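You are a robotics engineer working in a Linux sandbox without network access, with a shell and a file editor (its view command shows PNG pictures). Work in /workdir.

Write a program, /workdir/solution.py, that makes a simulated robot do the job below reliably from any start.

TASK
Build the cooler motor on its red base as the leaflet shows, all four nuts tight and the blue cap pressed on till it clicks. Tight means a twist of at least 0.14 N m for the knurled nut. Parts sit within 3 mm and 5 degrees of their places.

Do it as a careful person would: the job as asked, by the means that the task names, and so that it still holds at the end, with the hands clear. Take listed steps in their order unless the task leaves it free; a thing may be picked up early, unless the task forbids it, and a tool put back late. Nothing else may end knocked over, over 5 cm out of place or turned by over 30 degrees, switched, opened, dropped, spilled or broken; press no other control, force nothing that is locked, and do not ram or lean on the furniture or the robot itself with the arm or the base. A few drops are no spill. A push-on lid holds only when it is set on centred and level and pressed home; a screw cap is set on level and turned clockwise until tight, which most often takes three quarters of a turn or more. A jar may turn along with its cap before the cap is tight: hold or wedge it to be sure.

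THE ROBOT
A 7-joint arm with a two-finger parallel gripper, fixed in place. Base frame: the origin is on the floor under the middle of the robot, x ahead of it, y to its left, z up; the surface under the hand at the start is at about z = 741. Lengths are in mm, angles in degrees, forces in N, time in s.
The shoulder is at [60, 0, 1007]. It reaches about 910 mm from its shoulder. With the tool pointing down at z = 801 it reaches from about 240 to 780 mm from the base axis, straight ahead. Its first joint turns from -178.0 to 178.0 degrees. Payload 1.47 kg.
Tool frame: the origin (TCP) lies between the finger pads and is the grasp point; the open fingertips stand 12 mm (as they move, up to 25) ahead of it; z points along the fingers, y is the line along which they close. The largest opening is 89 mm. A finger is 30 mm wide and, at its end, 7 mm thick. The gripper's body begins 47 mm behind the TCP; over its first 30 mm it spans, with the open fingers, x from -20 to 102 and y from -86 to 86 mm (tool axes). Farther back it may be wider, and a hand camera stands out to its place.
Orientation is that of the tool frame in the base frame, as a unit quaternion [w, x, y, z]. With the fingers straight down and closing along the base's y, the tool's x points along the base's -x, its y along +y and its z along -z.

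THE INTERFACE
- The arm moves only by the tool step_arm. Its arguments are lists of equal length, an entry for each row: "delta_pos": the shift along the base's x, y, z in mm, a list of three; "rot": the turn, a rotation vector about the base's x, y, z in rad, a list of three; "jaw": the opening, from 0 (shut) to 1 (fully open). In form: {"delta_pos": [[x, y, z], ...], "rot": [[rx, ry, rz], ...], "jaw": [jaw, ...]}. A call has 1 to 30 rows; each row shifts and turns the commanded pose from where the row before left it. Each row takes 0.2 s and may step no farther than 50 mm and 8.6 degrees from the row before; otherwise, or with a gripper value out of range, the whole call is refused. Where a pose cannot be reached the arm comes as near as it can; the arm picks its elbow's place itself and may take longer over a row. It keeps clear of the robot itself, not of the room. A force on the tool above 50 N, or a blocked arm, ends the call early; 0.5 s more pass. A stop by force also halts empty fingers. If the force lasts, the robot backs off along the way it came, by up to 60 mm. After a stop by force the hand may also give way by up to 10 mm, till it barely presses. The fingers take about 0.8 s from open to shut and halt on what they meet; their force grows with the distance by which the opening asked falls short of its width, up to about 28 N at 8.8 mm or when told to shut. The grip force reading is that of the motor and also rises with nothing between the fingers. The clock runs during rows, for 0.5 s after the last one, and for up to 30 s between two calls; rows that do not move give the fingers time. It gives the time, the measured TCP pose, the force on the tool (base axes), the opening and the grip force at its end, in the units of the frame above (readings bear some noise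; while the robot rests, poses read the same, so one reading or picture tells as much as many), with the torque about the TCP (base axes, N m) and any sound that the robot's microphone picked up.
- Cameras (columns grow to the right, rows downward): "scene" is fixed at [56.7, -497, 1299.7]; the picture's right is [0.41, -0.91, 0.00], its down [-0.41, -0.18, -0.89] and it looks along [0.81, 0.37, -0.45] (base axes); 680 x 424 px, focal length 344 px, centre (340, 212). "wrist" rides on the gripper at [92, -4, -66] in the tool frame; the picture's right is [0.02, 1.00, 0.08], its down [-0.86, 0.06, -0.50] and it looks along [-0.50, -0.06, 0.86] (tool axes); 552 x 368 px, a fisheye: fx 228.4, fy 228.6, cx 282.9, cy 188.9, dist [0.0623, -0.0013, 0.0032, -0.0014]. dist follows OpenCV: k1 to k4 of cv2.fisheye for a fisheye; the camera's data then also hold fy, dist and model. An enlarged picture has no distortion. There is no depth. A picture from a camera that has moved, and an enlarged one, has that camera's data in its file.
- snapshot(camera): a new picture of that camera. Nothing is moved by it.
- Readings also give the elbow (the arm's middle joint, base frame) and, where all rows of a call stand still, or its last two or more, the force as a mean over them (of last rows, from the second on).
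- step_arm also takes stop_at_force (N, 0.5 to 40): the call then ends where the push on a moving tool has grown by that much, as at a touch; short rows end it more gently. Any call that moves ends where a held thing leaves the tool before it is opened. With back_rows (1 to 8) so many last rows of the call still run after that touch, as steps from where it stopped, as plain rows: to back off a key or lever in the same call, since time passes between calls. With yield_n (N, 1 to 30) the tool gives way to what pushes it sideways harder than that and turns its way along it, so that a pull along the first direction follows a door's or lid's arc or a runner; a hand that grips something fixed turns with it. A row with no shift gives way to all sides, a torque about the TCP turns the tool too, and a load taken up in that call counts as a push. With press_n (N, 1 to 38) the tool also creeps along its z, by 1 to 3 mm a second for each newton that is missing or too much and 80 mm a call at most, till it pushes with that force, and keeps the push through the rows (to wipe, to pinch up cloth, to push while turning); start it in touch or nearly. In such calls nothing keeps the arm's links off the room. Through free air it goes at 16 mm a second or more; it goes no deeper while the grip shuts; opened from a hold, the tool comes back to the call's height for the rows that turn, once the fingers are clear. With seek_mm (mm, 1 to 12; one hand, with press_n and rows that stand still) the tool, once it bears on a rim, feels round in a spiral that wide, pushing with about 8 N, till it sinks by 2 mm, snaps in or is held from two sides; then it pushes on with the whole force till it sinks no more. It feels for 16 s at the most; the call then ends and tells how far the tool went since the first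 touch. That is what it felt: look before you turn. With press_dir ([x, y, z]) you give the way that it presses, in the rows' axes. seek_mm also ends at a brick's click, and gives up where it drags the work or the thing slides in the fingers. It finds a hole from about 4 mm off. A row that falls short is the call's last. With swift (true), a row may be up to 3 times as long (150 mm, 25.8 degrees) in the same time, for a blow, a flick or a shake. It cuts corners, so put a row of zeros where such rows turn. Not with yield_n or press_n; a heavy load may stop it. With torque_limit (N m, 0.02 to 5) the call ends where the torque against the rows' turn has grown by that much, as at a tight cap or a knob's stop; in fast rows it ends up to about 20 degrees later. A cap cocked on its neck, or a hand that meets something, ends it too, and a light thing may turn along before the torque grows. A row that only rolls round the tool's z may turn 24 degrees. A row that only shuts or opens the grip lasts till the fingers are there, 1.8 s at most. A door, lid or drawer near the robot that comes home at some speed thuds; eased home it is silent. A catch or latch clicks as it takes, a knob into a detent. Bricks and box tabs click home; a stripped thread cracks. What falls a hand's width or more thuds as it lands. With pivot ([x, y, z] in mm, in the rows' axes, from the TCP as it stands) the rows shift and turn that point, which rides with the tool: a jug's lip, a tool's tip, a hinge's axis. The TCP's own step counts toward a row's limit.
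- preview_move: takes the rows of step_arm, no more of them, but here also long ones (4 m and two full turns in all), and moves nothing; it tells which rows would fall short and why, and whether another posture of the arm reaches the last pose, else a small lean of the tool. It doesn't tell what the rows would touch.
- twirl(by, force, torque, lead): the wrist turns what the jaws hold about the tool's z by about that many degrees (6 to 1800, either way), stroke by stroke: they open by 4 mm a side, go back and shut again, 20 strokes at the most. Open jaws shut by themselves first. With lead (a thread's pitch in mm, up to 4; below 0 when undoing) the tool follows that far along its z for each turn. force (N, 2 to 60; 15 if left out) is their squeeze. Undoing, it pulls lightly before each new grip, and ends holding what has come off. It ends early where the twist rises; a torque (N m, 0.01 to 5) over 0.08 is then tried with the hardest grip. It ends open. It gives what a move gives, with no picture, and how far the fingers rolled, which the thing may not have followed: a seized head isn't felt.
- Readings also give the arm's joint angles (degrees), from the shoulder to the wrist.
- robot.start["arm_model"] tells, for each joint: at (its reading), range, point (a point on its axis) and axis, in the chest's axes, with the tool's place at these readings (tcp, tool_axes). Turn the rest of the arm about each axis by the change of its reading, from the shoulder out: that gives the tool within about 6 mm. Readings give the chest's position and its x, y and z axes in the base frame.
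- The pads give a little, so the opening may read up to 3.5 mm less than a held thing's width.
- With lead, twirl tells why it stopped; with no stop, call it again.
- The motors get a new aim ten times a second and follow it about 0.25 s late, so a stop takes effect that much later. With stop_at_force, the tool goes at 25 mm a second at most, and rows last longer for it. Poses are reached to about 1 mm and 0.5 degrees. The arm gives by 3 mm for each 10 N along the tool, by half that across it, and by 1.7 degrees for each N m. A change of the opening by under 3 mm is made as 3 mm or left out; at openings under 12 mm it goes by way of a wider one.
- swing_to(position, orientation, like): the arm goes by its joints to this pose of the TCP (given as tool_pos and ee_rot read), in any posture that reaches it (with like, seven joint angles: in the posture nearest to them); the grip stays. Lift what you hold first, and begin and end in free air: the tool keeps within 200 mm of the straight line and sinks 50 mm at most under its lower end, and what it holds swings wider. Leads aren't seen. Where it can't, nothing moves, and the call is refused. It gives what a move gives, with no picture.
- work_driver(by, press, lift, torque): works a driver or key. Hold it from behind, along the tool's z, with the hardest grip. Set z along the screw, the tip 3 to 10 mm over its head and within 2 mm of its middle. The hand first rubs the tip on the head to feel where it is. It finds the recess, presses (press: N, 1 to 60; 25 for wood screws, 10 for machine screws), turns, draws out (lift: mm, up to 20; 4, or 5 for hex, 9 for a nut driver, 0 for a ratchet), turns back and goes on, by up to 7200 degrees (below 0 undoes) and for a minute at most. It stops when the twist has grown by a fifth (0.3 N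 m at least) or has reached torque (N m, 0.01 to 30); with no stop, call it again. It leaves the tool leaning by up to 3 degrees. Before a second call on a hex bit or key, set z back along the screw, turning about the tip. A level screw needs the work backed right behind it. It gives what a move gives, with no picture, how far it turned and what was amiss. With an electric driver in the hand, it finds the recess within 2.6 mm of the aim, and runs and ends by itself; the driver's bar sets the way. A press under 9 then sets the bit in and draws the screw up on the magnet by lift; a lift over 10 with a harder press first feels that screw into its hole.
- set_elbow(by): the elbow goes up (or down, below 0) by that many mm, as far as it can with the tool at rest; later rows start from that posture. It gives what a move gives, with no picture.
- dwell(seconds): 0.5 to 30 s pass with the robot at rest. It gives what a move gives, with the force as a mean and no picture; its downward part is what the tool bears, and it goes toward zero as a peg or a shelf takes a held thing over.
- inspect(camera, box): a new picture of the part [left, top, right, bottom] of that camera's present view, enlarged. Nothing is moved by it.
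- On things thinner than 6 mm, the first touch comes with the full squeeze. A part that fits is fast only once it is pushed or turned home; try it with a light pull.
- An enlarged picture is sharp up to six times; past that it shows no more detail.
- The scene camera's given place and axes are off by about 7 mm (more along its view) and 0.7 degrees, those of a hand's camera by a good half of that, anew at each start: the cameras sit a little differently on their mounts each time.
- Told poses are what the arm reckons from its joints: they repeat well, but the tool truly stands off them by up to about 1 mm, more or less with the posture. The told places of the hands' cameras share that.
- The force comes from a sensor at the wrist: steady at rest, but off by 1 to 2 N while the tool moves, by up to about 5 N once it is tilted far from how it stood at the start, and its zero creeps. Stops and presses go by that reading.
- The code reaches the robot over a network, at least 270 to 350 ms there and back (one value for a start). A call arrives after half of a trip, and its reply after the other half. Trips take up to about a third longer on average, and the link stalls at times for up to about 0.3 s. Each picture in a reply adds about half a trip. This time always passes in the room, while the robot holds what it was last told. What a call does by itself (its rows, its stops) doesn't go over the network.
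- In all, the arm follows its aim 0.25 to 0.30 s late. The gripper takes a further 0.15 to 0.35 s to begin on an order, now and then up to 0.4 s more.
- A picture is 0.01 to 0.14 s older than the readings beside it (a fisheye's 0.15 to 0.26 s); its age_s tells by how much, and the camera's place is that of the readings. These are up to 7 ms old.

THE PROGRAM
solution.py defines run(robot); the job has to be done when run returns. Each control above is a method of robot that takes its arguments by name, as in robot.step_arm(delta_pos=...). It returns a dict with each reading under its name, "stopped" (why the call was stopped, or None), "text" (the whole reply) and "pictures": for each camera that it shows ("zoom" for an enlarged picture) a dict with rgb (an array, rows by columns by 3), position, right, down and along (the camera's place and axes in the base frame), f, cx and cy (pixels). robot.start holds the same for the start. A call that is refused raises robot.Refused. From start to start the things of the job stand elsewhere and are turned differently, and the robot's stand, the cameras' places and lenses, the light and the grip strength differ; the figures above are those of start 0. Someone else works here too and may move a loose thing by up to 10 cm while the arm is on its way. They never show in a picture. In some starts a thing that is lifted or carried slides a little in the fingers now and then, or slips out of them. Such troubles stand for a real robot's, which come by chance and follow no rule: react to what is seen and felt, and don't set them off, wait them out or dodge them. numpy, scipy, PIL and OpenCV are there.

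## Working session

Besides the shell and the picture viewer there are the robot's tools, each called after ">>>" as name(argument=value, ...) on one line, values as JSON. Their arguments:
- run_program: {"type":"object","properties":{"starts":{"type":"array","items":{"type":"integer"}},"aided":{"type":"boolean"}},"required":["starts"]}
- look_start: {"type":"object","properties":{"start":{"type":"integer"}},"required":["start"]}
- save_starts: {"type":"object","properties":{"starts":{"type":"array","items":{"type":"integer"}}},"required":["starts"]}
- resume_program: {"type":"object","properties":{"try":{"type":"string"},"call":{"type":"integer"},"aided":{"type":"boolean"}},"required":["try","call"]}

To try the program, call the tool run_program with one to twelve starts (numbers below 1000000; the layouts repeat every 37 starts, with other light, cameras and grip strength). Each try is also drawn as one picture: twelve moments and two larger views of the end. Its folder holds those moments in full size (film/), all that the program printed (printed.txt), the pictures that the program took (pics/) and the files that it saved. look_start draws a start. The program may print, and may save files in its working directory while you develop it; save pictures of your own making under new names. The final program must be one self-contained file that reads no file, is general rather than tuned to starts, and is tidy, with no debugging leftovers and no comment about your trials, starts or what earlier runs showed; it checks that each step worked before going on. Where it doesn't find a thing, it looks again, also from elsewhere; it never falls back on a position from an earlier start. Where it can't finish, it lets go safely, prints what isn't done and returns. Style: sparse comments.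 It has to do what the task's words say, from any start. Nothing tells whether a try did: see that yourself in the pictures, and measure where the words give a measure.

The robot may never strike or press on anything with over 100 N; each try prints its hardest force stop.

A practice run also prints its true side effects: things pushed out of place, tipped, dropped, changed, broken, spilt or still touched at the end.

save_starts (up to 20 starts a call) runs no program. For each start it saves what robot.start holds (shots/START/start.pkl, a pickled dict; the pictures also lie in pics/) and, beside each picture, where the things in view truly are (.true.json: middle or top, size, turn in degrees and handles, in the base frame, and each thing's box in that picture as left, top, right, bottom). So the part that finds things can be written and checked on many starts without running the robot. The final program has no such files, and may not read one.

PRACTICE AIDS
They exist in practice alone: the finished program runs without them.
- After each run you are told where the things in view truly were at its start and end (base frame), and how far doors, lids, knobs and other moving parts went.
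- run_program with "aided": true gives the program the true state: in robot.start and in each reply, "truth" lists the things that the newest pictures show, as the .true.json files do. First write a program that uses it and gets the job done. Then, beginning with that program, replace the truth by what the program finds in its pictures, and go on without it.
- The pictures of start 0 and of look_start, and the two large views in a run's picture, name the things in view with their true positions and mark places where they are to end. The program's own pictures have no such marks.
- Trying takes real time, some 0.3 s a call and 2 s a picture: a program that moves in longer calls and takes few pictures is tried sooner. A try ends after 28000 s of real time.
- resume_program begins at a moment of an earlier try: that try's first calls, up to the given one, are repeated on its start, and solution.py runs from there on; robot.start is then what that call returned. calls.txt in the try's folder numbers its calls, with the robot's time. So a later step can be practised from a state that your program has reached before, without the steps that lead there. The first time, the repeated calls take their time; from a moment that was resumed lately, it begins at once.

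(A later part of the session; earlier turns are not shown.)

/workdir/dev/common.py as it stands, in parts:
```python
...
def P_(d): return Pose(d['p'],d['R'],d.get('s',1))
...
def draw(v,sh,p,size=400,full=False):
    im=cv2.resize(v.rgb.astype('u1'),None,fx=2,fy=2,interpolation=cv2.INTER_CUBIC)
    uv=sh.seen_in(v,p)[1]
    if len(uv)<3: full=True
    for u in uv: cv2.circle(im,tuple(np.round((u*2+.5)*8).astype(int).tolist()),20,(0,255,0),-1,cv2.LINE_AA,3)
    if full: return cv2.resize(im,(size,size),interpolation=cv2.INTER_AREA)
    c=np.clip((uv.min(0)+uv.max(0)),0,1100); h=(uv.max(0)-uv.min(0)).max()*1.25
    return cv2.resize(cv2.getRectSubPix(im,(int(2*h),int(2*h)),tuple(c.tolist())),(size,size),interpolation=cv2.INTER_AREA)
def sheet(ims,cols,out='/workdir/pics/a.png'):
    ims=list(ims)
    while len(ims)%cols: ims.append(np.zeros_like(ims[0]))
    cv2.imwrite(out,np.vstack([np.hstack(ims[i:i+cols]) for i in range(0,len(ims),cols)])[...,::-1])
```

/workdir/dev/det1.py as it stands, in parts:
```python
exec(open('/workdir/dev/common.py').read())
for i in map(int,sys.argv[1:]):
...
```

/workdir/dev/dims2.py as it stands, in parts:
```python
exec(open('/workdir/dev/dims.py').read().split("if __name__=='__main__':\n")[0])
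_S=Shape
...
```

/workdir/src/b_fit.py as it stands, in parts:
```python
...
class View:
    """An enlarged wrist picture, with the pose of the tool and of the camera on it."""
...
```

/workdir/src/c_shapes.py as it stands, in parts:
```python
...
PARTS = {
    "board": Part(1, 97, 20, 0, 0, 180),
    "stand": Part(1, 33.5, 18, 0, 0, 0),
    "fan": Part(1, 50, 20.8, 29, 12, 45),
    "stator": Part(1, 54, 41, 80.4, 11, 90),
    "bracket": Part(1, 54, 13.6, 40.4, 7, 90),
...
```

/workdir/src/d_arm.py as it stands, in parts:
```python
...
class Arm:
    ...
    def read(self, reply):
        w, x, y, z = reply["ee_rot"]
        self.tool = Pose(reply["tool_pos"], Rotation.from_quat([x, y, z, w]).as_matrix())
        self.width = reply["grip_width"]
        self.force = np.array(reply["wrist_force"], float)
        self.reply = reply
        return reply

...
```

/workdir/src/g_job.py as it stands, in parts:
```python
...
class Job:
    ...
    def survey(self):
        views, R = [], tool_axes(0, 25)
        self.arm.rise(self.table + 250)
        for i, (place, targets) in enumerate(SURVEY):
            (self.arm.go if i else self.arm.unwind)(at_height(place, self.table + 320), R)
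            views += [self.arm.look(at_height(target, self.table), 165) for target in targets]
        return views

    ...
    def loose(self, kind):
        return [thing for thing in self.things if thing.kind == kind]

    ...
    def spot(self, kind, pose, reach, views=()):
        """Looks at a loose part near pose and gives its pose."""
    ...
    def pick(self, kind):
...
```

```bash
cd /workdir && cat src/g_job.py dev/tail.py dev/mk.sh dev/common.py
```

```text
# ---------------------------------------------------------------- the job

class Thing:
    def __init__(self, kind, pose):
        self.kind, self.pose = kind, pose


SURVEY = [((470, 0), [(520, 0)]), ((470, -280), [(520, -220), (520, -420)]), ((680, -260), [(790, -220), (790, -420)]),
          ((690, 0), [(790, 0), (650, 0)]), ((680, 260), [(790, 220), (790, 420)]), ((470, 280), [(520, 220), (520, 420)])]


class Job:
    def __init__(self, robot):
        self.arm = Arm(robot)
        self.table, self.scale = 741.0, 1.0
        self.base = self.leaflet = None
        self.things, self.done = [], []

    def level(self, name):
        return self.base.p[2] + LEVELS[name] * self.scale

    def stud(self, k):
        return self.base([*CORNERS[k], STUD_TOP])

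    def columns(self, but=None, motor=True):
        rows = leaflet_columns(self.leaflet)
        for thing in self.things:
            if thing is not but:
                rows += columns_of(thing.kind, thing.pose)
        if motor:
            local = [(x * k, y * k, 31, 13) for x, y in CORNERS for k in (1.1,)] + [(0, 0, 61, 13), (0, 0, 21, 30)]
            local += [(x, y, 10, STUD_TOP) for x, y in CORNERS]
            local += [column for name, column in (("stator", (0, 0, 48, 70)), ("rotor", (0, 0, 11, 147)),
                                                  ("bracket", (0, 0, 40, 98)), ("fan", (0, 0, 51, 137))) if name in self.done]
            rows += [(*self.base([x, y, z])[:2], r * self.scale, self.base([x, y, z])[2]) for x, y, r, z in local]
        return np.array(rows).reshape(-1, 4)

    def travel(self, p, R, hang=0.0):
        arm = self.arm
        high = self.table + 200 + hang
        arm.rise(high)
        over = at_height(p, max(high, p[2]))
        while stretch(over, R) > 640:
            over -= 3 * along(azimuth(over))
        arm.go(over, R)
        joints = arm.reply["joint angles"]
        if abs(joints[2]) > 15 or arm.samples < 3:
            arm.unwind(over, R)
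        if norm(over - p) > 0.5:
            arm.go(p, R)

    def survey(self):
        views, R = [], tool_axes(0, 25)
        self.arm.rise(self.table + 250)
        for i, (place, targets) in enumerate(SURVEY):
            (self.arm.go if i else self.arm.unwind)(at_height(place, self.table + 320), R)
            views += [self.arm.look(at_height(target, self.table), 165) for target in targets]
        return views

    def find_base(self, views):
        poses = [upright((0, 0, self.table), yaw, s) for yaw in range(0, 90, 6) for s in (0.96, 1, 1.04)]
        found = []
        for view in views:
            for _, pose in scan(view, SHAPES["plate"], poses, 2.5, 1):
                pose = fit([view], SHAPES["plate"], pose, [3, 3, 0, 0, 0, 5, 0.05], reach=5)
                if pose.share > 0.6 and colour_fits(view, "plate", pose):
                    found.append(pose)
        if not found:
            raise Trouble("the red base is not in view")
        return max(found, key=lambda pose: pose.score)

    def find_parts(self, views):
        self.things = []
        for kind, part in PARTS.items():
            z = self.table + self.scale * BOARD_TOP * (kind == "spacer")
            poses = [upright((0, 0, z), yaw, self.scale) for yaw in range(0, part.period or 1, 5)]
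            found = []
            for view in views:
                step = float(np.clip(part.radius / 25, 0.8, 2.5))
                found += [(score, pose, view) for score, pose in scan(view, SHAPES[kind], poses, step, part.count + 5)]
            fitted = []
            for _, pose, view in sorted(found, key=lambda f: -f[0]):
                if len(fitted) < 4 * part.count + 8 and self.is_free(kind, pose):
                    pose = fit([view], SHAPES[kind], search(view, SHAPES[kind], [pose], 3)[1], [3, 3, 0, 0, 0, 5, 0],
                               reach=min(3, 0.4 + part.radius / 25))
                    fitted.append((pose.score * min(1, pose.share / 0.8) * colour_fits(view, kind, pose), pose))
            for score, pose in sorted(fitted, key=lambda f: -f[0]):
                if score > 0.45 and self.is_free(kind, pose) and len(self.loose(kind)) < part.count:
                    self.things.append(Thing(kind, pose))

    def is_free(self, kind, pose):
        if self.leaflet is not None:
            a, b = self.leaflet
            across = (pose.p - a) @ unit(b - a)
            if -5 < across < norm(b - a) + 5 and (pose.p - a) @ np.cross(unit(b - a), UP) > 0:
                return False
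        if np.abs(self.base.inverse()(pose.p)[:2]).max() < 60:
            return False
        core = {"board": 0, "bracket": 21, "stator": 41}
        return all(norm((pose.p - other.pose.p)[:2]) > 0.8 * sum(core.get(k, PARTS[k].radius) for k in (kind, other.kind))
                   for other in self.things if other.kind != "board" and (kind, other.kind) != ("rotor", "stand"))

    def loose(self, kind):
        return [thing for thing in self.things if thing.kind == kind]

    def prepare(self):
        arm = self.arm
        arm.grip(FULL_OPEN)
        tiles = self.survey()
        base = self.find_base(tiles)
        outward, views, mounts = azimuth(base.p), [], []
        for out, side, up, spin, lean in [(-60, 60, 240, 0, 0), (-30, 0, 210, 80, 0), (-90, 0, 240, 160, 0), (-20, 0, 290, 60, 20),
                                          (-20, -70, 210, 0, 22), (-30, 20, 200, -80, 0), (-20, -40, 210, -160, 0), (-75, 0, 185, 0, 0)]:
            p = base.p + out * along(outward) + side * along(outward + 90) + up * UP
            R = tool_axes(outward, lean) @ turn(UP, -spin)
            while stretch(p, R) > 625:
                p -= 5 * along(outward)
            arm.unwind(p, R)
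            arm.weigh()
            views.append(arm.look(base([0, 0, 50]), 95))
            mounts.append(arm.tool.inverse() @ views[-1].tool @ arm.told_mount)
        told = Pose(np.mean([m.p for m in mounts], axis=0), Rotation.from_matrix([m.R for m in mounts]).mean().as_matrix())
        for view in views + tiles:
            view.tool = view.tool @ arm.told_mount @ told.inverse()
        arm.told_mount = told
        arm.mount, self.base, error = calibrate(views, base)
        log("calibrated", arm.mount.p - told.p, self.base.p, self.base.yaw, self.base.s, error)
        self.table, self.scale = self.base.p[2], self.base.s
        for view in tiles:
            view.mount = arm.mount
        self.leaflet = find_leaflet(tiles, self.table)
        self.find_parts(tiles)
        log("leaflet", self.leaflet, [(t.kind, t.pose.p[:2].round().tolist(), round(t.pose.score, 2)) for t in self.things])

    # ------------------------------------------------------------ picking

    def opening(self, kind):
        return min(FULL_OPEN, PARTS[kind].width * self.scale + 9)

    def grasp_pose(self, thing, yaw, lean):
        part = PARTS[thing.kind]
        R = tool_axes(yaw, lean)
        tip = finger_tip(part.width * self.scale)
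        offset = -min(12.5, lean)
        floor = thing.pose([0, 0, part.grip]) + (15 + offset) * np.sin(np.radians(lean)) * UP
        if lean and thing.kind in ("bearing", "nut", "cap", "sleeve"):
            floor[2] -= part.grip - 1.5
        return Pose(floor - R @ [offset, 0, tip], R)

    def plan_grasp(self, thing):
        part, columns = PARTS[thing.kind], self.columns(but=thing)
        outward = azimuth(thing.pose.p)
        for lean in (0, 12, 20, 28, 35, 41, 47, 53):
            spins = np.arange(-150, 151, 10) if not lean else np.arange(-50, 51, 10)
            if thing.kind == "stator" or part.period and not lean:
                spins = wrap(thing.pose.yaw - outward + np.arange(0, 360, 90 if thing.kind == "stator" else 45))
            options = []
            for spin in spins[np.abs(spins) < (151 if not lean else 61)]:
                tool = self.grasp_pose(thing, outward + spin, lean)
                if max(stretch(tool.p, tool.R), stretch(tool.p + 70 * UP, tool.R)) > 638:
                    continue
                gap = clearance(hand_balls(tool, self.opening(thing.kind), self.arm.mount), columns)
                top = thing.pose([0, 0, part.height])
                sight = np.linspace(top, tool(self.arm.mount.p) + 35 * UP, 16)[2:]
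                view = clearance(np.c_[sight, np.full(len(sight), 6)], columns)
                if gap > 2.5:
                    options.append((min(gap, 12) + 0.5 * min(view, 2) - abs(spin) / 40 - lean, outward + spin, lean))
            if options:
                return max(options)
        return -np.inf, None, None

    def spot(self, kind, pose, reach, views=()):
        """Looks at a loose part near pose and gives its pose."""
        part, shape = PARTS[kind], SHAPES[kind]
        view = self.arm.look(pose([0, 0, part.height * 0.6]), max(part.radius, part.height * 0.42) + 4 + reach)
        turns = np.arange(-6, 7, 3) if part.period and reach > 3 else [0]
        _, found = search(view, shape, [Pose(pose.p, turn(UP, a) @ pose.R, pose.s) for a in turns], reach)
        found = fit([view, *views], shape, found, [3, 3, 0.7, 0, 0, 5, 0], reach=0.5 + part.radius / 40)
        note("spot " + kind, view, shape, found, pose)
        return found, view

    def in_hand(self, kind, held, slack=1.0):
        part, shape = PARTS[kind], SHAPES[kind]
        guess = self.arm.tool @ held
        view = self.arm.look(guess([0, 0, part.height * 0.55]), max(part.radius, part.height * 0.55) + 7)
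        guess = view.tool @ held
        _, found = search(view, shape, [guess], 2)
        found = fit([view], shape, found, [slack, slack, slack, 0.2, slack, 1 if part.period else 0, 0], view.tool.R)
        note("hand " + kind, view, shape, found, guess)
        return view.tool.inverse() @ found

    def pick(self, kind):
        arm, part = self.arm, PARTS[kind]
        plans = [(self.plan_grasp(thing), thing) for thing in self.loose(kind)]
        (merit, yaw, lean), thing = max(plans, key=lambda plan: plan[0][0])
        log("pick", kind, thing.pose.p, merit, yaw, lean)
        tool = self.grasp_pose(thing, yaw, lean)
        arm.jaw = self.opening(kind) / FULL_OPEN
        self.travel(tool.p + 70 * UP, tool.R)
        before = thing.pose
        thing.pose, view = self.spot(kind, thing.pose, 8)
        if part.period:
            yaw += wrap(thing.pose.yaw - before.yaw, part.period)
        tool = self.grasp_pose(thing, yaw, lean)
        arm.go(tool.p + (part.height - part.grip + 8) * UP, tool.R)
        if arm.feel(tool.p, 5):
            log("touched", arm.tool.p - tool.p)
            arm.go(arm.aim.p + UP)
        thing.pose, view = self.spot(kind, thing.pose, 3, [view])
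        arm.grip(0)
        log("grip", arm.width, arm.reply["grasp_force"], arm.force, arm.tool.p - view.tool.p)
        held = view.tool.inverse() @ thing.pose
        held.p[1] = 0
        self.in_hand(kind, held)
        self.things.remove(thing)
        arm.go(arm.aim.p + 45 * UP, step=20)
        seen = self.in_hand(kind, held)
        log("held", held.p, seen.p, np.degrees(rotvec(seen.R @ held.R.T)), "weight", arm.force)
        if lean:
            self.set_down(kind, held, lean)
            return self.pick(kind)
        return held

    def set_down(self, kind, held, lean):
        arm, columns = self.arm, self.columns()
        places = [SHOULDER[:2] + r * along(a)[:2] for r in range(480, 660, 20) for a in range(-45, 46, 3)]
        def merit(p):
            gap = (np.hypot(*(columns[:, :2] - p).T) - columns[:, 2] - 0.5 * (columns[:, 3] - self.table)).min() - PARTS[kind].radius
            return min(gap, 45) - 0.03 * norm(p - arm.tool.p[:2])
        place = at_height(max(places, key=merit), self.table)
        R = tool_axes(azimuth(place), lean)
        p = place - R @ held.p
        self.travel(p + 10 * UP, R, 10)
        arm.feel(p - 3 * UP, 4, 2)
        log("set down", place, arm.tool.p - p, arm.reply["joint angles"])
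        pose = arm.tool @ held
        arm.grip(self.opening(kind))
        self.things.append(Thing(kind, upright(at_height(pose.p, self.table), pose.yaw, self.scale)))
        arm.go(arm.aim.p + 40 * UP, step=20)

    # ------------------------------------------------------------ fitting

    def locate_base(self):
        view = self.arm.look(self.base([0, 0, 70]), 80)
        solids = [(0, 0, 46, 39, 56)] if "stator" in self.done else []
        shape = Shape([PLATE_EDGES, STUD_TIPS], solids=solids + [(0, 0, 51, 115, 120)] * ("fan" in self.done))
        _, found = search(view, shape, [self.base], 3)
        found = fit([view], shape, found, [3, 3, 0, 0, 0, 3, 0], reach=1.5)
        note("base", view, shape, found, self.base)
        self.base = found

    def locate_tip(self, name, guess, reach):
        view = self.arm.look(guess, 10 + reach)
        guess = Pose(guess, s=self.scale)
        _, found = search(view, SHAPES[name], [guess], reach)
        found = fit([view], SHAPES[name], found, [3, 3, 0, 0, 0, 0, 0], reach=0.5)
        note(name, view, SHAPES[name], found, guess)
        return found.p

    def fitting_yaw(self, kind, held, k):
        outward = azimuth(self.base.p)
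        period = PARTS[kind].period
        if period:
            return outward + wrap(self.base.yaw - (Pose([0, 0, 0], tool_axes(0)) @ held).yaw - outward, period)
        if k is None:
            return outward + wrap(self.base.yaw - outward, 90)
        diagonal = heading(self.stud(k) - self.base.p)
        turns = (-25, 0, 25, 152, 208) if "rotor" in self.done else (0, 90, 180, 270)
        return outward + min((wrap(diagonal + a - outward) for a in turns), key=abs)

    def fit_part(self, name, k):
        arm, s = self.arm, self.scale
        kind = name.split()[-1]
        part = PARTS[kind]
        held = self.pick(kind)
        on_shaft = name in ("bracket", "upper bearing", "sleeve", "fan", "cap")
        R = tool_axes(self.fitting_yaw(kind, held, k))
        top = self.level("rotor") + 128 * s if "rotor" in self.done else self.stud(0)[2]
        centre = self.base.p if k is None else self.stud(k)
        self.travel(at_height(self.base.p, top + 18) - R @ held.p - 75 * R[:, 0], R, part.grip)
        self.locate_base()
        R = tool_axes(self.fitting_yaw(kind, held, k))
        entry = centre = self.base.p
        if k is not None:
            entry = centre = self.locate_tip("stud", self.stud(k), 1.5)
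        if on_shaft:
            entry = self.locate_tip("shaft", at_height(centre, top), 8)
        seen = self.in_hand(kind, held)
        log("held", held.p, seen.p, np.degrees(rotvec(seen.R @ held.R.T)))
        mouth = {"lower bearing": self.base.p[2] + 26.1 * s, "stator": self.stud(0)[2] - 12 * s,
                 "rotor": self.level("lower bearing") + 9.75 * s + 15}.get(name, entry[2])
        offset = R @ held.p
        arm.go(at_height(entry, top + 18) - offset, R)
        arm.go(at_height(entry, mouth + 4) - offset)
        goal = self.level(name) + {"lower bearing": 3.2, "upper bearing": 4.2, "lower spacer": 12}.get(name, -2)
        if name == "nut":
            goal = mouth - 8
        stopped = False
        if on_shaft and name != "cap":
            stopped = arm.feel(at_height(entry, mouth - 8) - offset, 8, 2)
            log("entry", stopped, (arm.tool @ held).p - at_height(entry, mouth), arm.force)
            if not stopped:
                stopped = arm.feel(at_height(centre, max(goal, mouth - 25)) - offset, 8)
        if not stopped:
            stopped = arm.feel(at_height(centre, goal) - offset, 8, 3)
        log("down", stopped, "level", ((arm.tool @ held).p - at_height(centre, self.base.p[2])) / s, arm.force, arm.reply.get("sound"))
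        if name == "nut":
            for _ in range(5):
                arm.read(arm.robot.twirl(by=1800, force=20, torque=0.2, lead=1.0))
                log("twirl", ((arm.tool @ held).p - at_height(centre, self.base.p[2])) / s, arm.reply["text"])
                if arm.reply["stopped"]:
                    break
            arm.lost_aim()
        if name == "cap":
            arm.rows([arm.aim] * 10, press_n=36)
            log("press", ((arm.tool @ held).p - at_height(centre, self.base.p[2])) / s, arm.reply["text"])
        arm.grip(min(FULL_OPEN, part.width * s + 7))
        arm.go(arm.aim.p + 60 * UP, step=20)
        guess = upright(at_height(centre, self.level(name)), self.base.yaw, s)
        view = arm.look(guess([0, 0, part.height * 0.6]), max(part.radius, part.height * 0.42) + 12)
        _, found = search(view, SHAPES[kind], [guess.shifted(z * UP) for z in np.arange(-4, 12, 0.5)], 0.3)
        found = fit([view], SHAPES[kind], found, [0.1, 0.1, 3, 0, 0, 1, 0])
        note("fitted " + name, view, SHAPES[kind], found, guess)
        self.done.append(name)

    def steps(self):
        studs = sorted(range(4), key=lambda k: -norm(self.stud(k) - SHOULDER))
        return [(name, k) for name in LEVELS for k in (studs if name.endswith(("spacer", "nut")) else [None])]

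import pickle,os,time,traceback
np.set_printoptions(suppress=True,precision=2,linewidth=200)
LOG=open('log.txt','w'); NOTES=[]; CALLS=[0]; T0=time.time(); SIM=[0]
def log(*a):
    print('[%d %.0fs %.0fr]'%(CALLS[0],SIM[0],time.time()-T0),*[round(float(x),3) if isinstance(x,float) else x for x in a],file=LOG,flush=True)
def packv(v): return dict(pic=dict(rgb=v.rgb.astype('u1'),f=v.f,cx=v.c[0]+.5,cy=v.c[1]+.5),tool=v.tool.__dict__,mount=v.mount.__dict__,w=v.width)
def note(tag,view,shape,found,guess):
    log('  #%d'%len(NOTES),tag,'score %.2f share %.2f'%(found.score,found.share),'d(tool)',(found.p-guess.p)@view.tool.R,'rot',np.degrees(rotvec(found.R@guess.R.T))@view.tool.R)
    NOTES.append((tag,packv(view),shape.__dict__,found.__dict__,guess.__dict__))
class Spy:
    def __init__(s,r): s.r=r; s.start=r.start; s.Refused=r.Refused
    def __getattr__(s,n):
        def f(**k):
            o=getattr(s.r,n)(**k); CALLS[0]+=1; SIM[0]=o.get('time',SIM[0])
            for key in o:
                if 'sound' in key or 'heard' in key or 'microphone' in key: log('   SOUND',key,o[key])
            return o
        return f
def enc(x):
    if isinstance(x,Pose): return ('P',x.__dict__)
    if isinstance(x,Thing): return ('T',{k:enc(v) for k,v in x.__dict__.items()})
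    if isinstance(x,list): return [enc(v) for v in x]
    return x
def dec(x):
    if isinstance(x,tuple) and len(x)==2 and isinstance(x[0],str) and x[0] in ('P','T'):
        o=object.__new__(Pose if x[0]=='P' else Thing); o.__dict__.update({k:dec(v) for k,v in x[1].items()}); return o
    if isinstance(x,list): return [dec(v) for v in x]
    return x
def run(robot):
    job=Job(Spy(robot)); states={}
    try:
        if robot.start['time']>1:
            st=pickle.load(open(RESUME+'/states.pkl','rb')); st=st[min(st,key=lambda t:abs(t-robot.start['time']))]
            job.arm.mount,job.arm.told_mount=dec(st.pop('mounts')); job.__dict__.update({k:dec(v) for k,v in st.items()})
        else: job.prepare()
        for name,k in job.steps()[len(job.done):LAST]:
            job.arm.weigh()
            states[SIM[0]]=dict({k:enc(v) for k,v in job.__dict__.items() if k!='arm'},mounts=enc([job.arm.mount,job.arm.told_mount]))
            log('=====',name,k)
            job.fit_part(name,k)
    except Exception: log(traceback.format_exc())
    pickle.dump(NOTES,open('notes.pkl','wb')); pickle.dump(states,open('states.pkl','wb'))
#!/bin/bash
# usage: mk.sh LAST [RESUME_RUN]
cd /workdir; (cat src/*.py dev/tail.py; echo "LAST=$1; RESUME='/workdir/runs/$2'") > solution.py; python3 -m py_compile solution.py
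import glob,pickle,sys,json,time
for f in sorted(glob.glob('/workdir/src/*.py')): exec(compile(open(f).read(),f,'exec'))
np.set_printoptions(suppress=True,precision=2,linewidth=170)
def P_(d): return Pose(d['p'],d['R'],d.get('s',1))
def load_survey(i):
    f=sorted(glob.glob(f'/workdir/runs/*_start{i}/survey.pkl'))[-1]
    log,truth=pickle.load(open(f,'rb')); V={}
    for tag,pic,tool,mount,w,rd in log:
        v=View(pic,P_(tool),P_(mount),w); v.read=P_(rd); V.setdefault(tag,[]).append(v)
    return V,truth
def mosaic(views,z,res=1.0):
    X,Y=np.meshgrid(np.arange(1000,350,-res),np.arange(560,-560,-res),indexing='ij')
    P=np.stack([X,Y,0*X+z],-1); out=np.zeros(X.shape+(3,),'f4'); best=np.full(X.shape,1e9)
    for v in views:
        d=np.linalg.norm(P[...,:2]-v.camera.p[:2],axis=-1); ok=v.shows(P)&(d<best)
        out[ok]=sample(v.rgb,v.project(P))[ok]; best[ok]=d[ok]
    return out.astype('u1')
def draw(v,sh,p,size=400,full=False):
    im=cv2.resize(v.rgb.astype('u1'),None,fx=2,fy=2,interpolation=cv2.INTER_CUBIC)
    uv=sh.seen_in(v,p)[1]
    if len(uv)<3: full=True
    for u in uv: cv2.circle(im,tuple(np.round((u*2+.5)*8).astype(int).tolist()),20,(0,255,0),-1,cv2.LINE_AA,3)
    if full: return cv2.resize(im,(size,size),interpolation=cv2.INTER_AREA)
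    c=np.clip((uv.min(0)+uv.max(0)),0,1100); h=(uv.max(0)-uv.min(0)).max()*1.25
    return cv2.resize(cv2.getRectSubPix(im,(int(2*h),int(2*h)),tuple(c.tolist())),(size,size),interpolation=cv2.INTER_AREA)
def sheet(ims,cols,out='/workdir/pics/a.png'):
    ims=list(ims)
    while len(ims)%cols: ims.append(np.zeros_like(ims[0]))
    cv2.imwrite(out,np.vstack([np.hstack(ims[i:i+cols]) for i in range(0,len(ims),cols)])[...,::-1])
```

```bash
cd /workdir && tail -50 runs/010_start0/log.txt | cut -c1-260; cat > dev/notes.py <<'EOF'
exec(open('/workdir/dev/common.py').read())
def load_notes(run):
    N=pickle.load(open(glob.glob(f'/workdir/runs/{run}*/notes.pkl')[0],'rb')); out=[]
    for tag,v,sh,f,g in N:
        s=object.__new__(Shape); s.__dict__.update(sh)
        fo=P_(f); fo.score=f.get('score',0)
        out.append((tag,View(v['pic'],P_(v['tool']),P_(v['mount']),v['w']),s,fo,P_(g)))
    return out
if __name__=='__main__' and len(sys.argv)>2 and sys.argv[0].endswith('notes.py'):
    N=load_notes(sys.argv[1]); ids=[int(a) for a in sys.argv[2:]]
    ims=[]
    for i in ids:
        tag,v,s,f,g=N[i]; im=draw(v,s,f,500 if len(ids)<=3 else 380,True)
        cv2.putText(im,'%d %s %.2f'%(i,tag,f.score),(4,14),0,0.45,(255,255,0),1); ims.append(im)
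    sheet(ims,min(len(ids),4))
EOF
python3 dev/notes.py 010 39 40 41
```

```text
[115 226s 222r] pick spacer [598.93  79.18 750.61] 4.432 68.358 0
[119 237s 228r]   #23 spot spacer score 0.79 share 1.00 d(tool) [-0.52  0.63 -0.29] rot [-0.  0. -0.]
[122 242s 232r]   #24 spot spacer score 0.74 share 1.00 d(tool) [-0.05  0.06  0.1 ] rot [ 0.   -0.    0.01]
[123 245s 233r] grip 12.1 28.0 [-0.4 -0.1  0.6] [-0.1   0.29  0.11]
[124 245s 235r]   #25 hand spacer score 0.72 share 0.73 d(tool) [-0.2  -0.1   0.11] rot [-0.03 -0.68 -0.  ]
[126 247s 239r]   #26 hand spacer score 0.66 share 0.73 d(tool) [-0.   -0.09  0.04] rot [-0.06 -0.36 -0.  ]
[126 247s 239r] held [ 0.5   0.   38.89] [ 0.5  -0.09 38.93] [-0.06 -0.36 -0.  ] weight [-0.6  0.2  0. ]
[130 257s 250r]   #27 base score 0.74 share 1.00 d(tool) [ 0.09 -0.15 -0.  ] rot [-0.    0.   -0.02]
[131 257s 251r]   #28 stud score 0.83 share 1.00 d(tool) [-0.06 -0.35 -0.  ] rot [ 0. -0. -0.]
[132 257s 253r]   #29 hand spacer score 0.75 share 0.73 d(tool) [-0.25 -0.12  0.09] rot [ 0.01 -0.78 -0.  ]
[132 257s 253r] held [ 0.5   0.   38.89] [ 0.25 -0.12 38.98] [ 0.01 -0.78 -0.  ]
[135 270s 265r] down False level [-0.03 -0.51 24.84] [-0.5 -0.5 -0.1] None
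[138 274s 269r]   #30 fitted lower spacer score 0.59 share 1.00 d(tool) [-0.   -0.33 -0.57] rot [ 0. -0.  0.]
[139 276s 270r] ===== lower spacer 1
[139 276s 271r] pick spacer [550.03 153.54 750.61] 4.114 17.397 0
[143 284s 277r]   #31 spot spacer score 0.81 share 1.00 d(tool) [ 0.58  0.24 -0.71] rot [-0.    0.    0.01]
[146 289s 280r]   #32 spot spacer score 0.55 share 1.00 d(tool) [ 0.23  0.41 -0.18] rot [-0.    0.    0.02]
[147 291s 282r] grip 12.1 28.5 [-0.7  0.3 -0.1] [-0.11  0.39 -0.07]
[148 291s 283r]   #33 hand spacer score 0.78 share 0.72 d(tool) [-0.37 -0.02  0.29] rot [-0.01 -0.55 -0.  ]
[150 294s 287r]   #34 hand spacer score 0.73 share 0.72 d(tool) [-0.54 -0.03  0.39] rot [ 0.   -0.62 -0.  ]
[150 294s 287r] held [ 0.4   0.   38.68] [-0.14 -0.03 39.07] [ 0.   -0.62 -0.  ] weight [-0.7  0.1 -0.1]
[154 303s 296r]   #35 base score 0.76 share 1.00 d(tool) [-0.12  0.24 -0.  ] rot [0.   0.   0.01]
[155 303s 297r]   #36 stud score 0.69 share 1.00 d(tool) [ 0.33 -0.03 -0.  ] rot [ 0. -0. -0.]
[156 303s 298r]   #37 hand spacer score 0.73 share 0.72 d(tool) [-0.28 -0.04  0.23] rot [ 0.03 -0.53 -0.  ]
[156 303s 298r] held [ 0.4   0.   38.68] [ 0.11 -0.04 38.91] [ 0.03 -0.53 -0.  ]
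[159 315s 316r] down False level [ 0.54 -0.19 24.94] [ 2.  -2.2  1.3] None
[162 319s 321r]   #38 fitted lower spacer score 0.61 share 1.00 d(tool) [ 0.14 -0.29 -0.64] rot [0. 0. 0.]
[163 321s 322r] ===== stator None
[163 321s 322r] pick stator [ 532.08 -166.54  740.9 ] 12.594 -3.196 0
[167 328s 327r]   #39 spot stator score 0.08 share 1.00 d(tool) [ 8.71 -8.58  0.02] rot [0.01 0.01 4.44]
[169 334s 330r] touched [ 0.17 -0.26 14.69]
[171 335s 332r]   #40 spot stator score 0.08 share 1.00 d(tool) [-3.19  1.77 -0.08] rot [ 0.    0.   -0.82]
[172 337s 334r] grip 22.9 27.7 [-1.5 -2.9  4.8] [ 0.31 -2.79  3.03]
[173 337s 336r]   #41 hand stator score 0.12 share 0.89 d(tool) [-2.24 -0.68 -0.08] rot [ 0.   -0.12 -0.29]
[175 340s 340r]   #42 hand stator score 0.08 share 0.89 d(tool) [-3.04  0.21 -0.05] rot [-0.   -0.03  0.04]
[175 340s 340r] held [-3.37  0.   41.92] [-6.42  0.21 41.87] [-0.   -0.03  0.04] weight [-0.3 -0.1 -6.2]
[179 347s 348r]   #43 base score 0.70 share 1.00 d(tool) [-0.03 -0.28 -0.  ] rot [-0.   -0.    0.03]
[180 347s 350r]   #44 hand stator score 0.19 share 0.89 d(tool) [-3.22 -1.52 -0.07] rot [ 0.01 -0.12 -0.68]
[180 347s 350r] held [-3.37  0.   41.92] [-6.59 -1.52 41.85] [ 0.01 -0.12 -0.68]
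[182 352s 355r] Traceback (most recent call last):
  File "solution.py", line 1097, in run
    job.fit_part(name,k)
    ~~~~~~~~~~~~^^^^^^^^
  File "solution.py", line 1022, in fit_part
    arm.go(at_height(entry, mouth + 4) - offset)
    ~~~~~~^^^^^^^^^^^^^^^^^^^^^^^^^^^^^^^^^^^^^^
  File "solution.py", line 476, in go
    raise Trouble(f"the arm stopped on its way: {reply['stopped'] or 'out of reach'}")
<run_path>.Trouble: the arm stopped on its way: out of reach
```

View /workdir/pics/a.png

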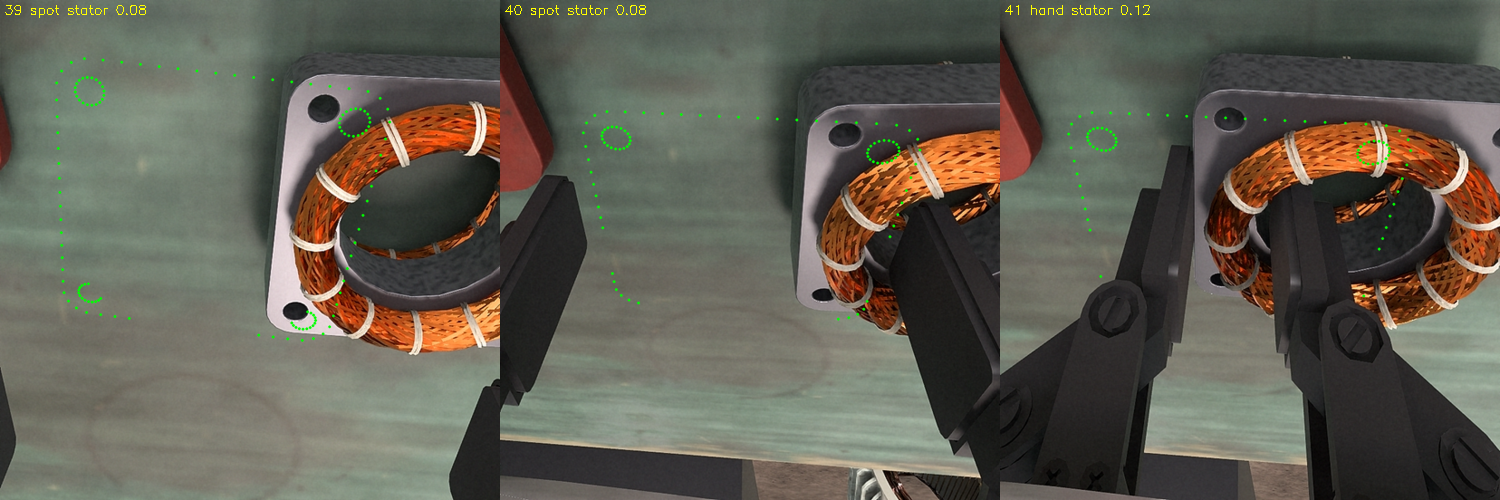

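```bash
cd /workdir && ls runs/010_start0; sed -n '158,185p' runs/010_start0/calls.txt | cut -c1-200; head -5 runs/010_start0/log.txt | cut -c1-1500
```

```text
calls.txt
film
film.png
log.txt
notes.pkl
pics
printed.txt
solution.py
states.pkl
158 308.4 s step_arm
159 315.0 s step_arm
160 316.6 s step_arm
161 318.9 s step_arm
162 319.3 s inspect
163 320.9 s dwell
164 322.9 s step_arm
165 325.8 s step_arm
166 328.1 s step_arm
167 328.4 s inspect
168 330.9 s step_arm
169 333.5 s step_arm
170 334.8 s step_arm
171 335.1 s inspect
172 337.4 s step_arm
173 337.7 s inspect
174 340.2 s step_arm
175 340.5 s inspect
176 343.0 s step_arm
177 345.2 s step_arm
178 347.3 s step_arm
179 347.6 s inspect
180 348.1 s inspect
181 350.4 s step_arm
182 352.4 s step_arm
[43 66s 55r] calibrated [1.28 2.62 5.35] [597.66 -33.8  740.9 ] 1.702 1.011 0.1
[43 66s 92r] leaflet [[ 808.06 -204.87  740.9 ]
 [ 844.84  215.53  740.9 ]] [('board', [585.0, 153.0], 0.74), ('stand', [511.0, -383.0], 0.94), ('fan', [673.0, -339.0], 0.93), ('stator', [532.0, -167.0], 0.89), ('bracket', [673.0, -198.0], 0.82), ('rotor', [522.0, -324.0], 0.84), ('bearing', [722.0, 194.0], 0.92), ('bearing', [785.0, 109.0], 0.91), ('nut', [741.0, 43.0], 0.95), ('nut', [715.0, 128.0], 0.95), ('nut', [690.0, 57.0], 0.94), ('nut', [692.0, 288.0], 0.93), ('cap', [728.0, -26.0], 0.51), ('spacer', [601.0, 109.0], 0.91), ('spacer', [546.0, 94.0], 0.9), ('spacer', [599.0, 79.0], 0.88), ('spacer', [573.0, 113.0], 0.87), ('spacer', [550.0, 154.0], 0.86), ('spacer', [623.0, 169.0], 0.8), ('spacer', [600.0, 197.0], 0.75), ('spacer', [576.0, 204.0], 0.72), ('sleeve', [751.0, 147.0], 0.76)]
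[44 98s 106r] ===== lower bearing None
[44 98s 107r] pick bearing [721.82 193.63 740.9 ] 12.5 -3.692 0
```

View /workdir/runs/010_start0/film.png

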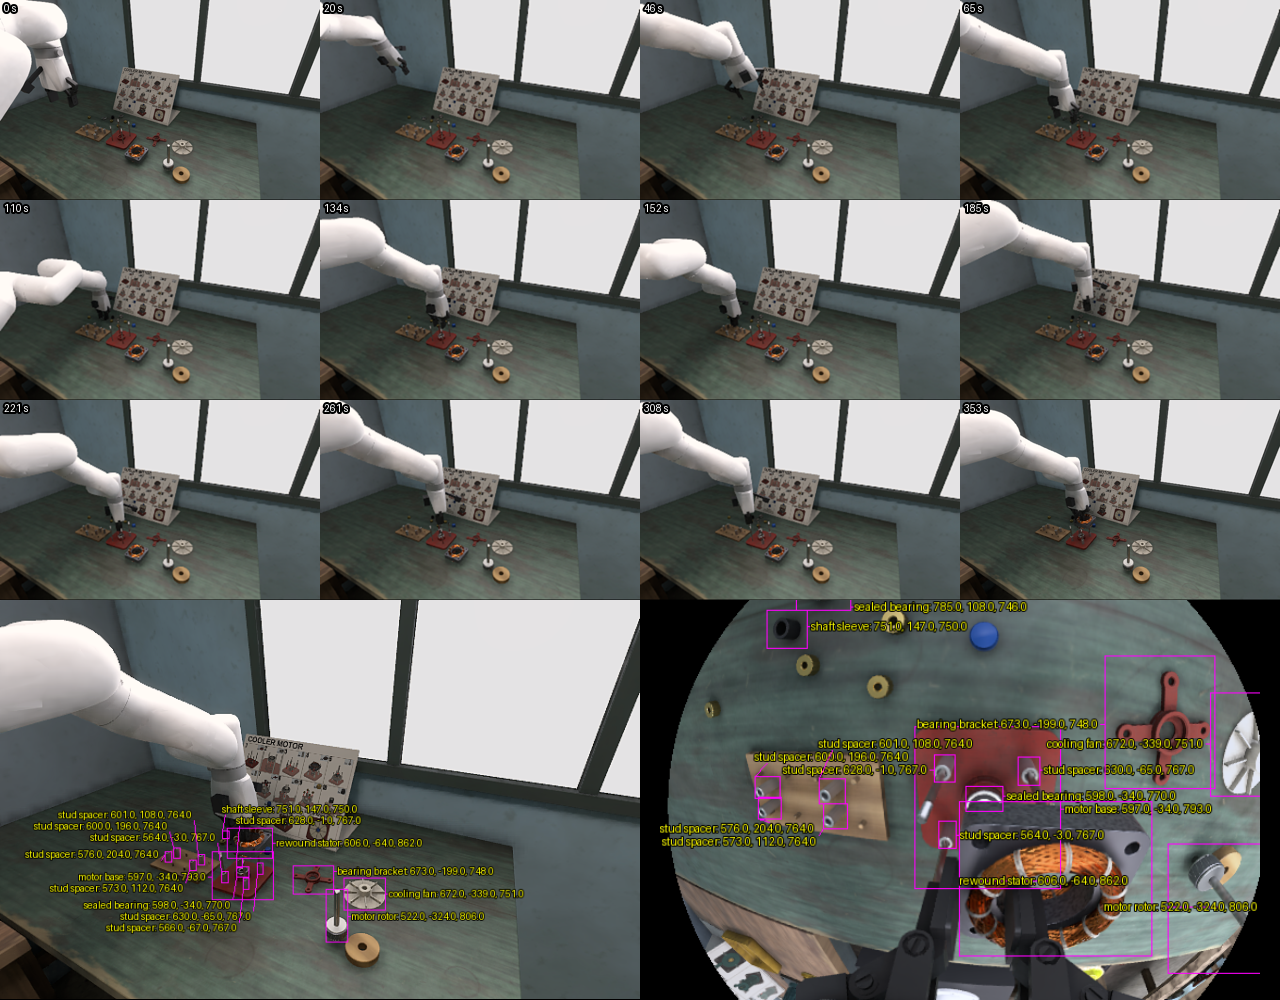

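```bash
cd /workdir && python3 - <<'EOF'
s=open('src/g_job.py').read()
s=s.replace('''    def find_parts(self, views):
        self.things = []
        for kind, part in PARTS.items():
''','''    def missing(self, kind):
        return PARTS[kind].count - len(self.loose(kind)) - sum(name.endswith(kind) for name in self.done)

    def find_parts(self, views):
        for kind, part in PARTS.items():
            if self.missing(kind) <= 0:
                continue
''')
s=s.replace("and len(self.loose(kind)) < part.count:","and self.missing(kind) > 0:")
s=s.replace('''        thing.pose, view = self.spot(kind, thing.pose, 8)
''','''        thing.pose, view = self.spot(kind, thing.pose, 8)
        if thing.pose.score < 0.35:
            self.things.remove(thing)
            arm.jaw = 1.0
            self.find_parts(self.survey())
            return self.pick(kind)
''')
open('src/g_job.py','w').write(s)
EOF
dev/mk.sh 22 010_start0
```

```text
(no output)
```

>>> resume_program(try="010_start0", call=163, aided=true)

```text
start 0: the program ran to its end; ended at 1280 s after 349 calls; force stops 0; side effects: wm sleeve is still touched; picture: runs/011_start0/film.png
truly, at the start (base frame, mm): motor base middle [597.0, -34.0, 793.0], turned -88.0 degrees; sealed bearing middle [785.0, 108.0, 746.0], turned -67.0 degrees; sealed bearing middle [722.0, 193.0, 746.0], turned -78.0 degrees; stud spacer middle [576.0, 204.0, 764.0], turned -118.0 degrees; stud spacer middle [550.0, 153.0, 764.0], turned 134.0 degrees; stud spacer middle [573.0, 112.0, 764.0], turned -122.0 degrees; stud spacer middle [546.0, 93.0, 764.0], turned 80.0 degrees; stud spacer middle [600.0, 196.0, 764.0], turned 86.0 degrees; stud spacer middle [623.0, 168.0, 764.0], turned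 132.0 degrees; stud spacer middle [601.0, 108.0, 764.0], turned 9.0 degrees; stud spacer middle [599.0, 78.0, 764.0], turned 132.0 degrees; rewound stator middle [531.0, -167.0, 762.0], turned -93.0 degrees; motor rotor middle [522.0, -324.0, 806.0], turned -114.0 degrees; bearing bracket middle [673.0, -199.0, 748.0], turned -123.0 degrees; shaft sleeve middle [751.0, 147.0, 750.0], turned -81.0 degrees; cooling fan middle [672.0, -339.0, 751.0], turned -68.0 degrees
truly, at the end (base frame, mm): motor base middle [592.0, -30.0, 793.0], turned -88.0 degrees; sealed bearing middle [592.0, -30.0, 887.0], turned -94.0 degrees; stud spacer middle [562.0, -63.0, 812.0], turned -98.0 degrees; stud spacer middle [559.0, 1.0, 767.0], turned 62.0 degrees; stud spacer middle [626.0, -61.0, 812.0], turned -153.0 degrees; stud spacer middle [624.0, 3.0, 767.0], turned 23.0 degrees; stud spacer middle [560.0, 1.0, 812.0], turned 52.0 degrees; stud spacer middle [626.0, -61.0, 767.0], turned 119.0 degrees; stud spacer middle [624.0, 3.0, 812.0], turned 20.0 degrees; stud spacer middle [562.0, -63.0, 767.0], turned 35.0 degrees; rewound stator middle [593.0, -30.0, 789.0], turned -88.0 degrees; motor rotor middle [592.0, -30.0, 826.0], turned -89.0 degrees; bearing bracket middle [593.0, -30.0, 832.0], turned -89.0 degrees; shaft sleeve middle [750.0, 146.0, 889.0], turned -81.0 degrees; cooling fan middle [672.0, -339.0, 751.0], turned -68.0 degrees; knurled nut middle [561.0, -63.0, 841.0], turned -120.0 degrees
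```

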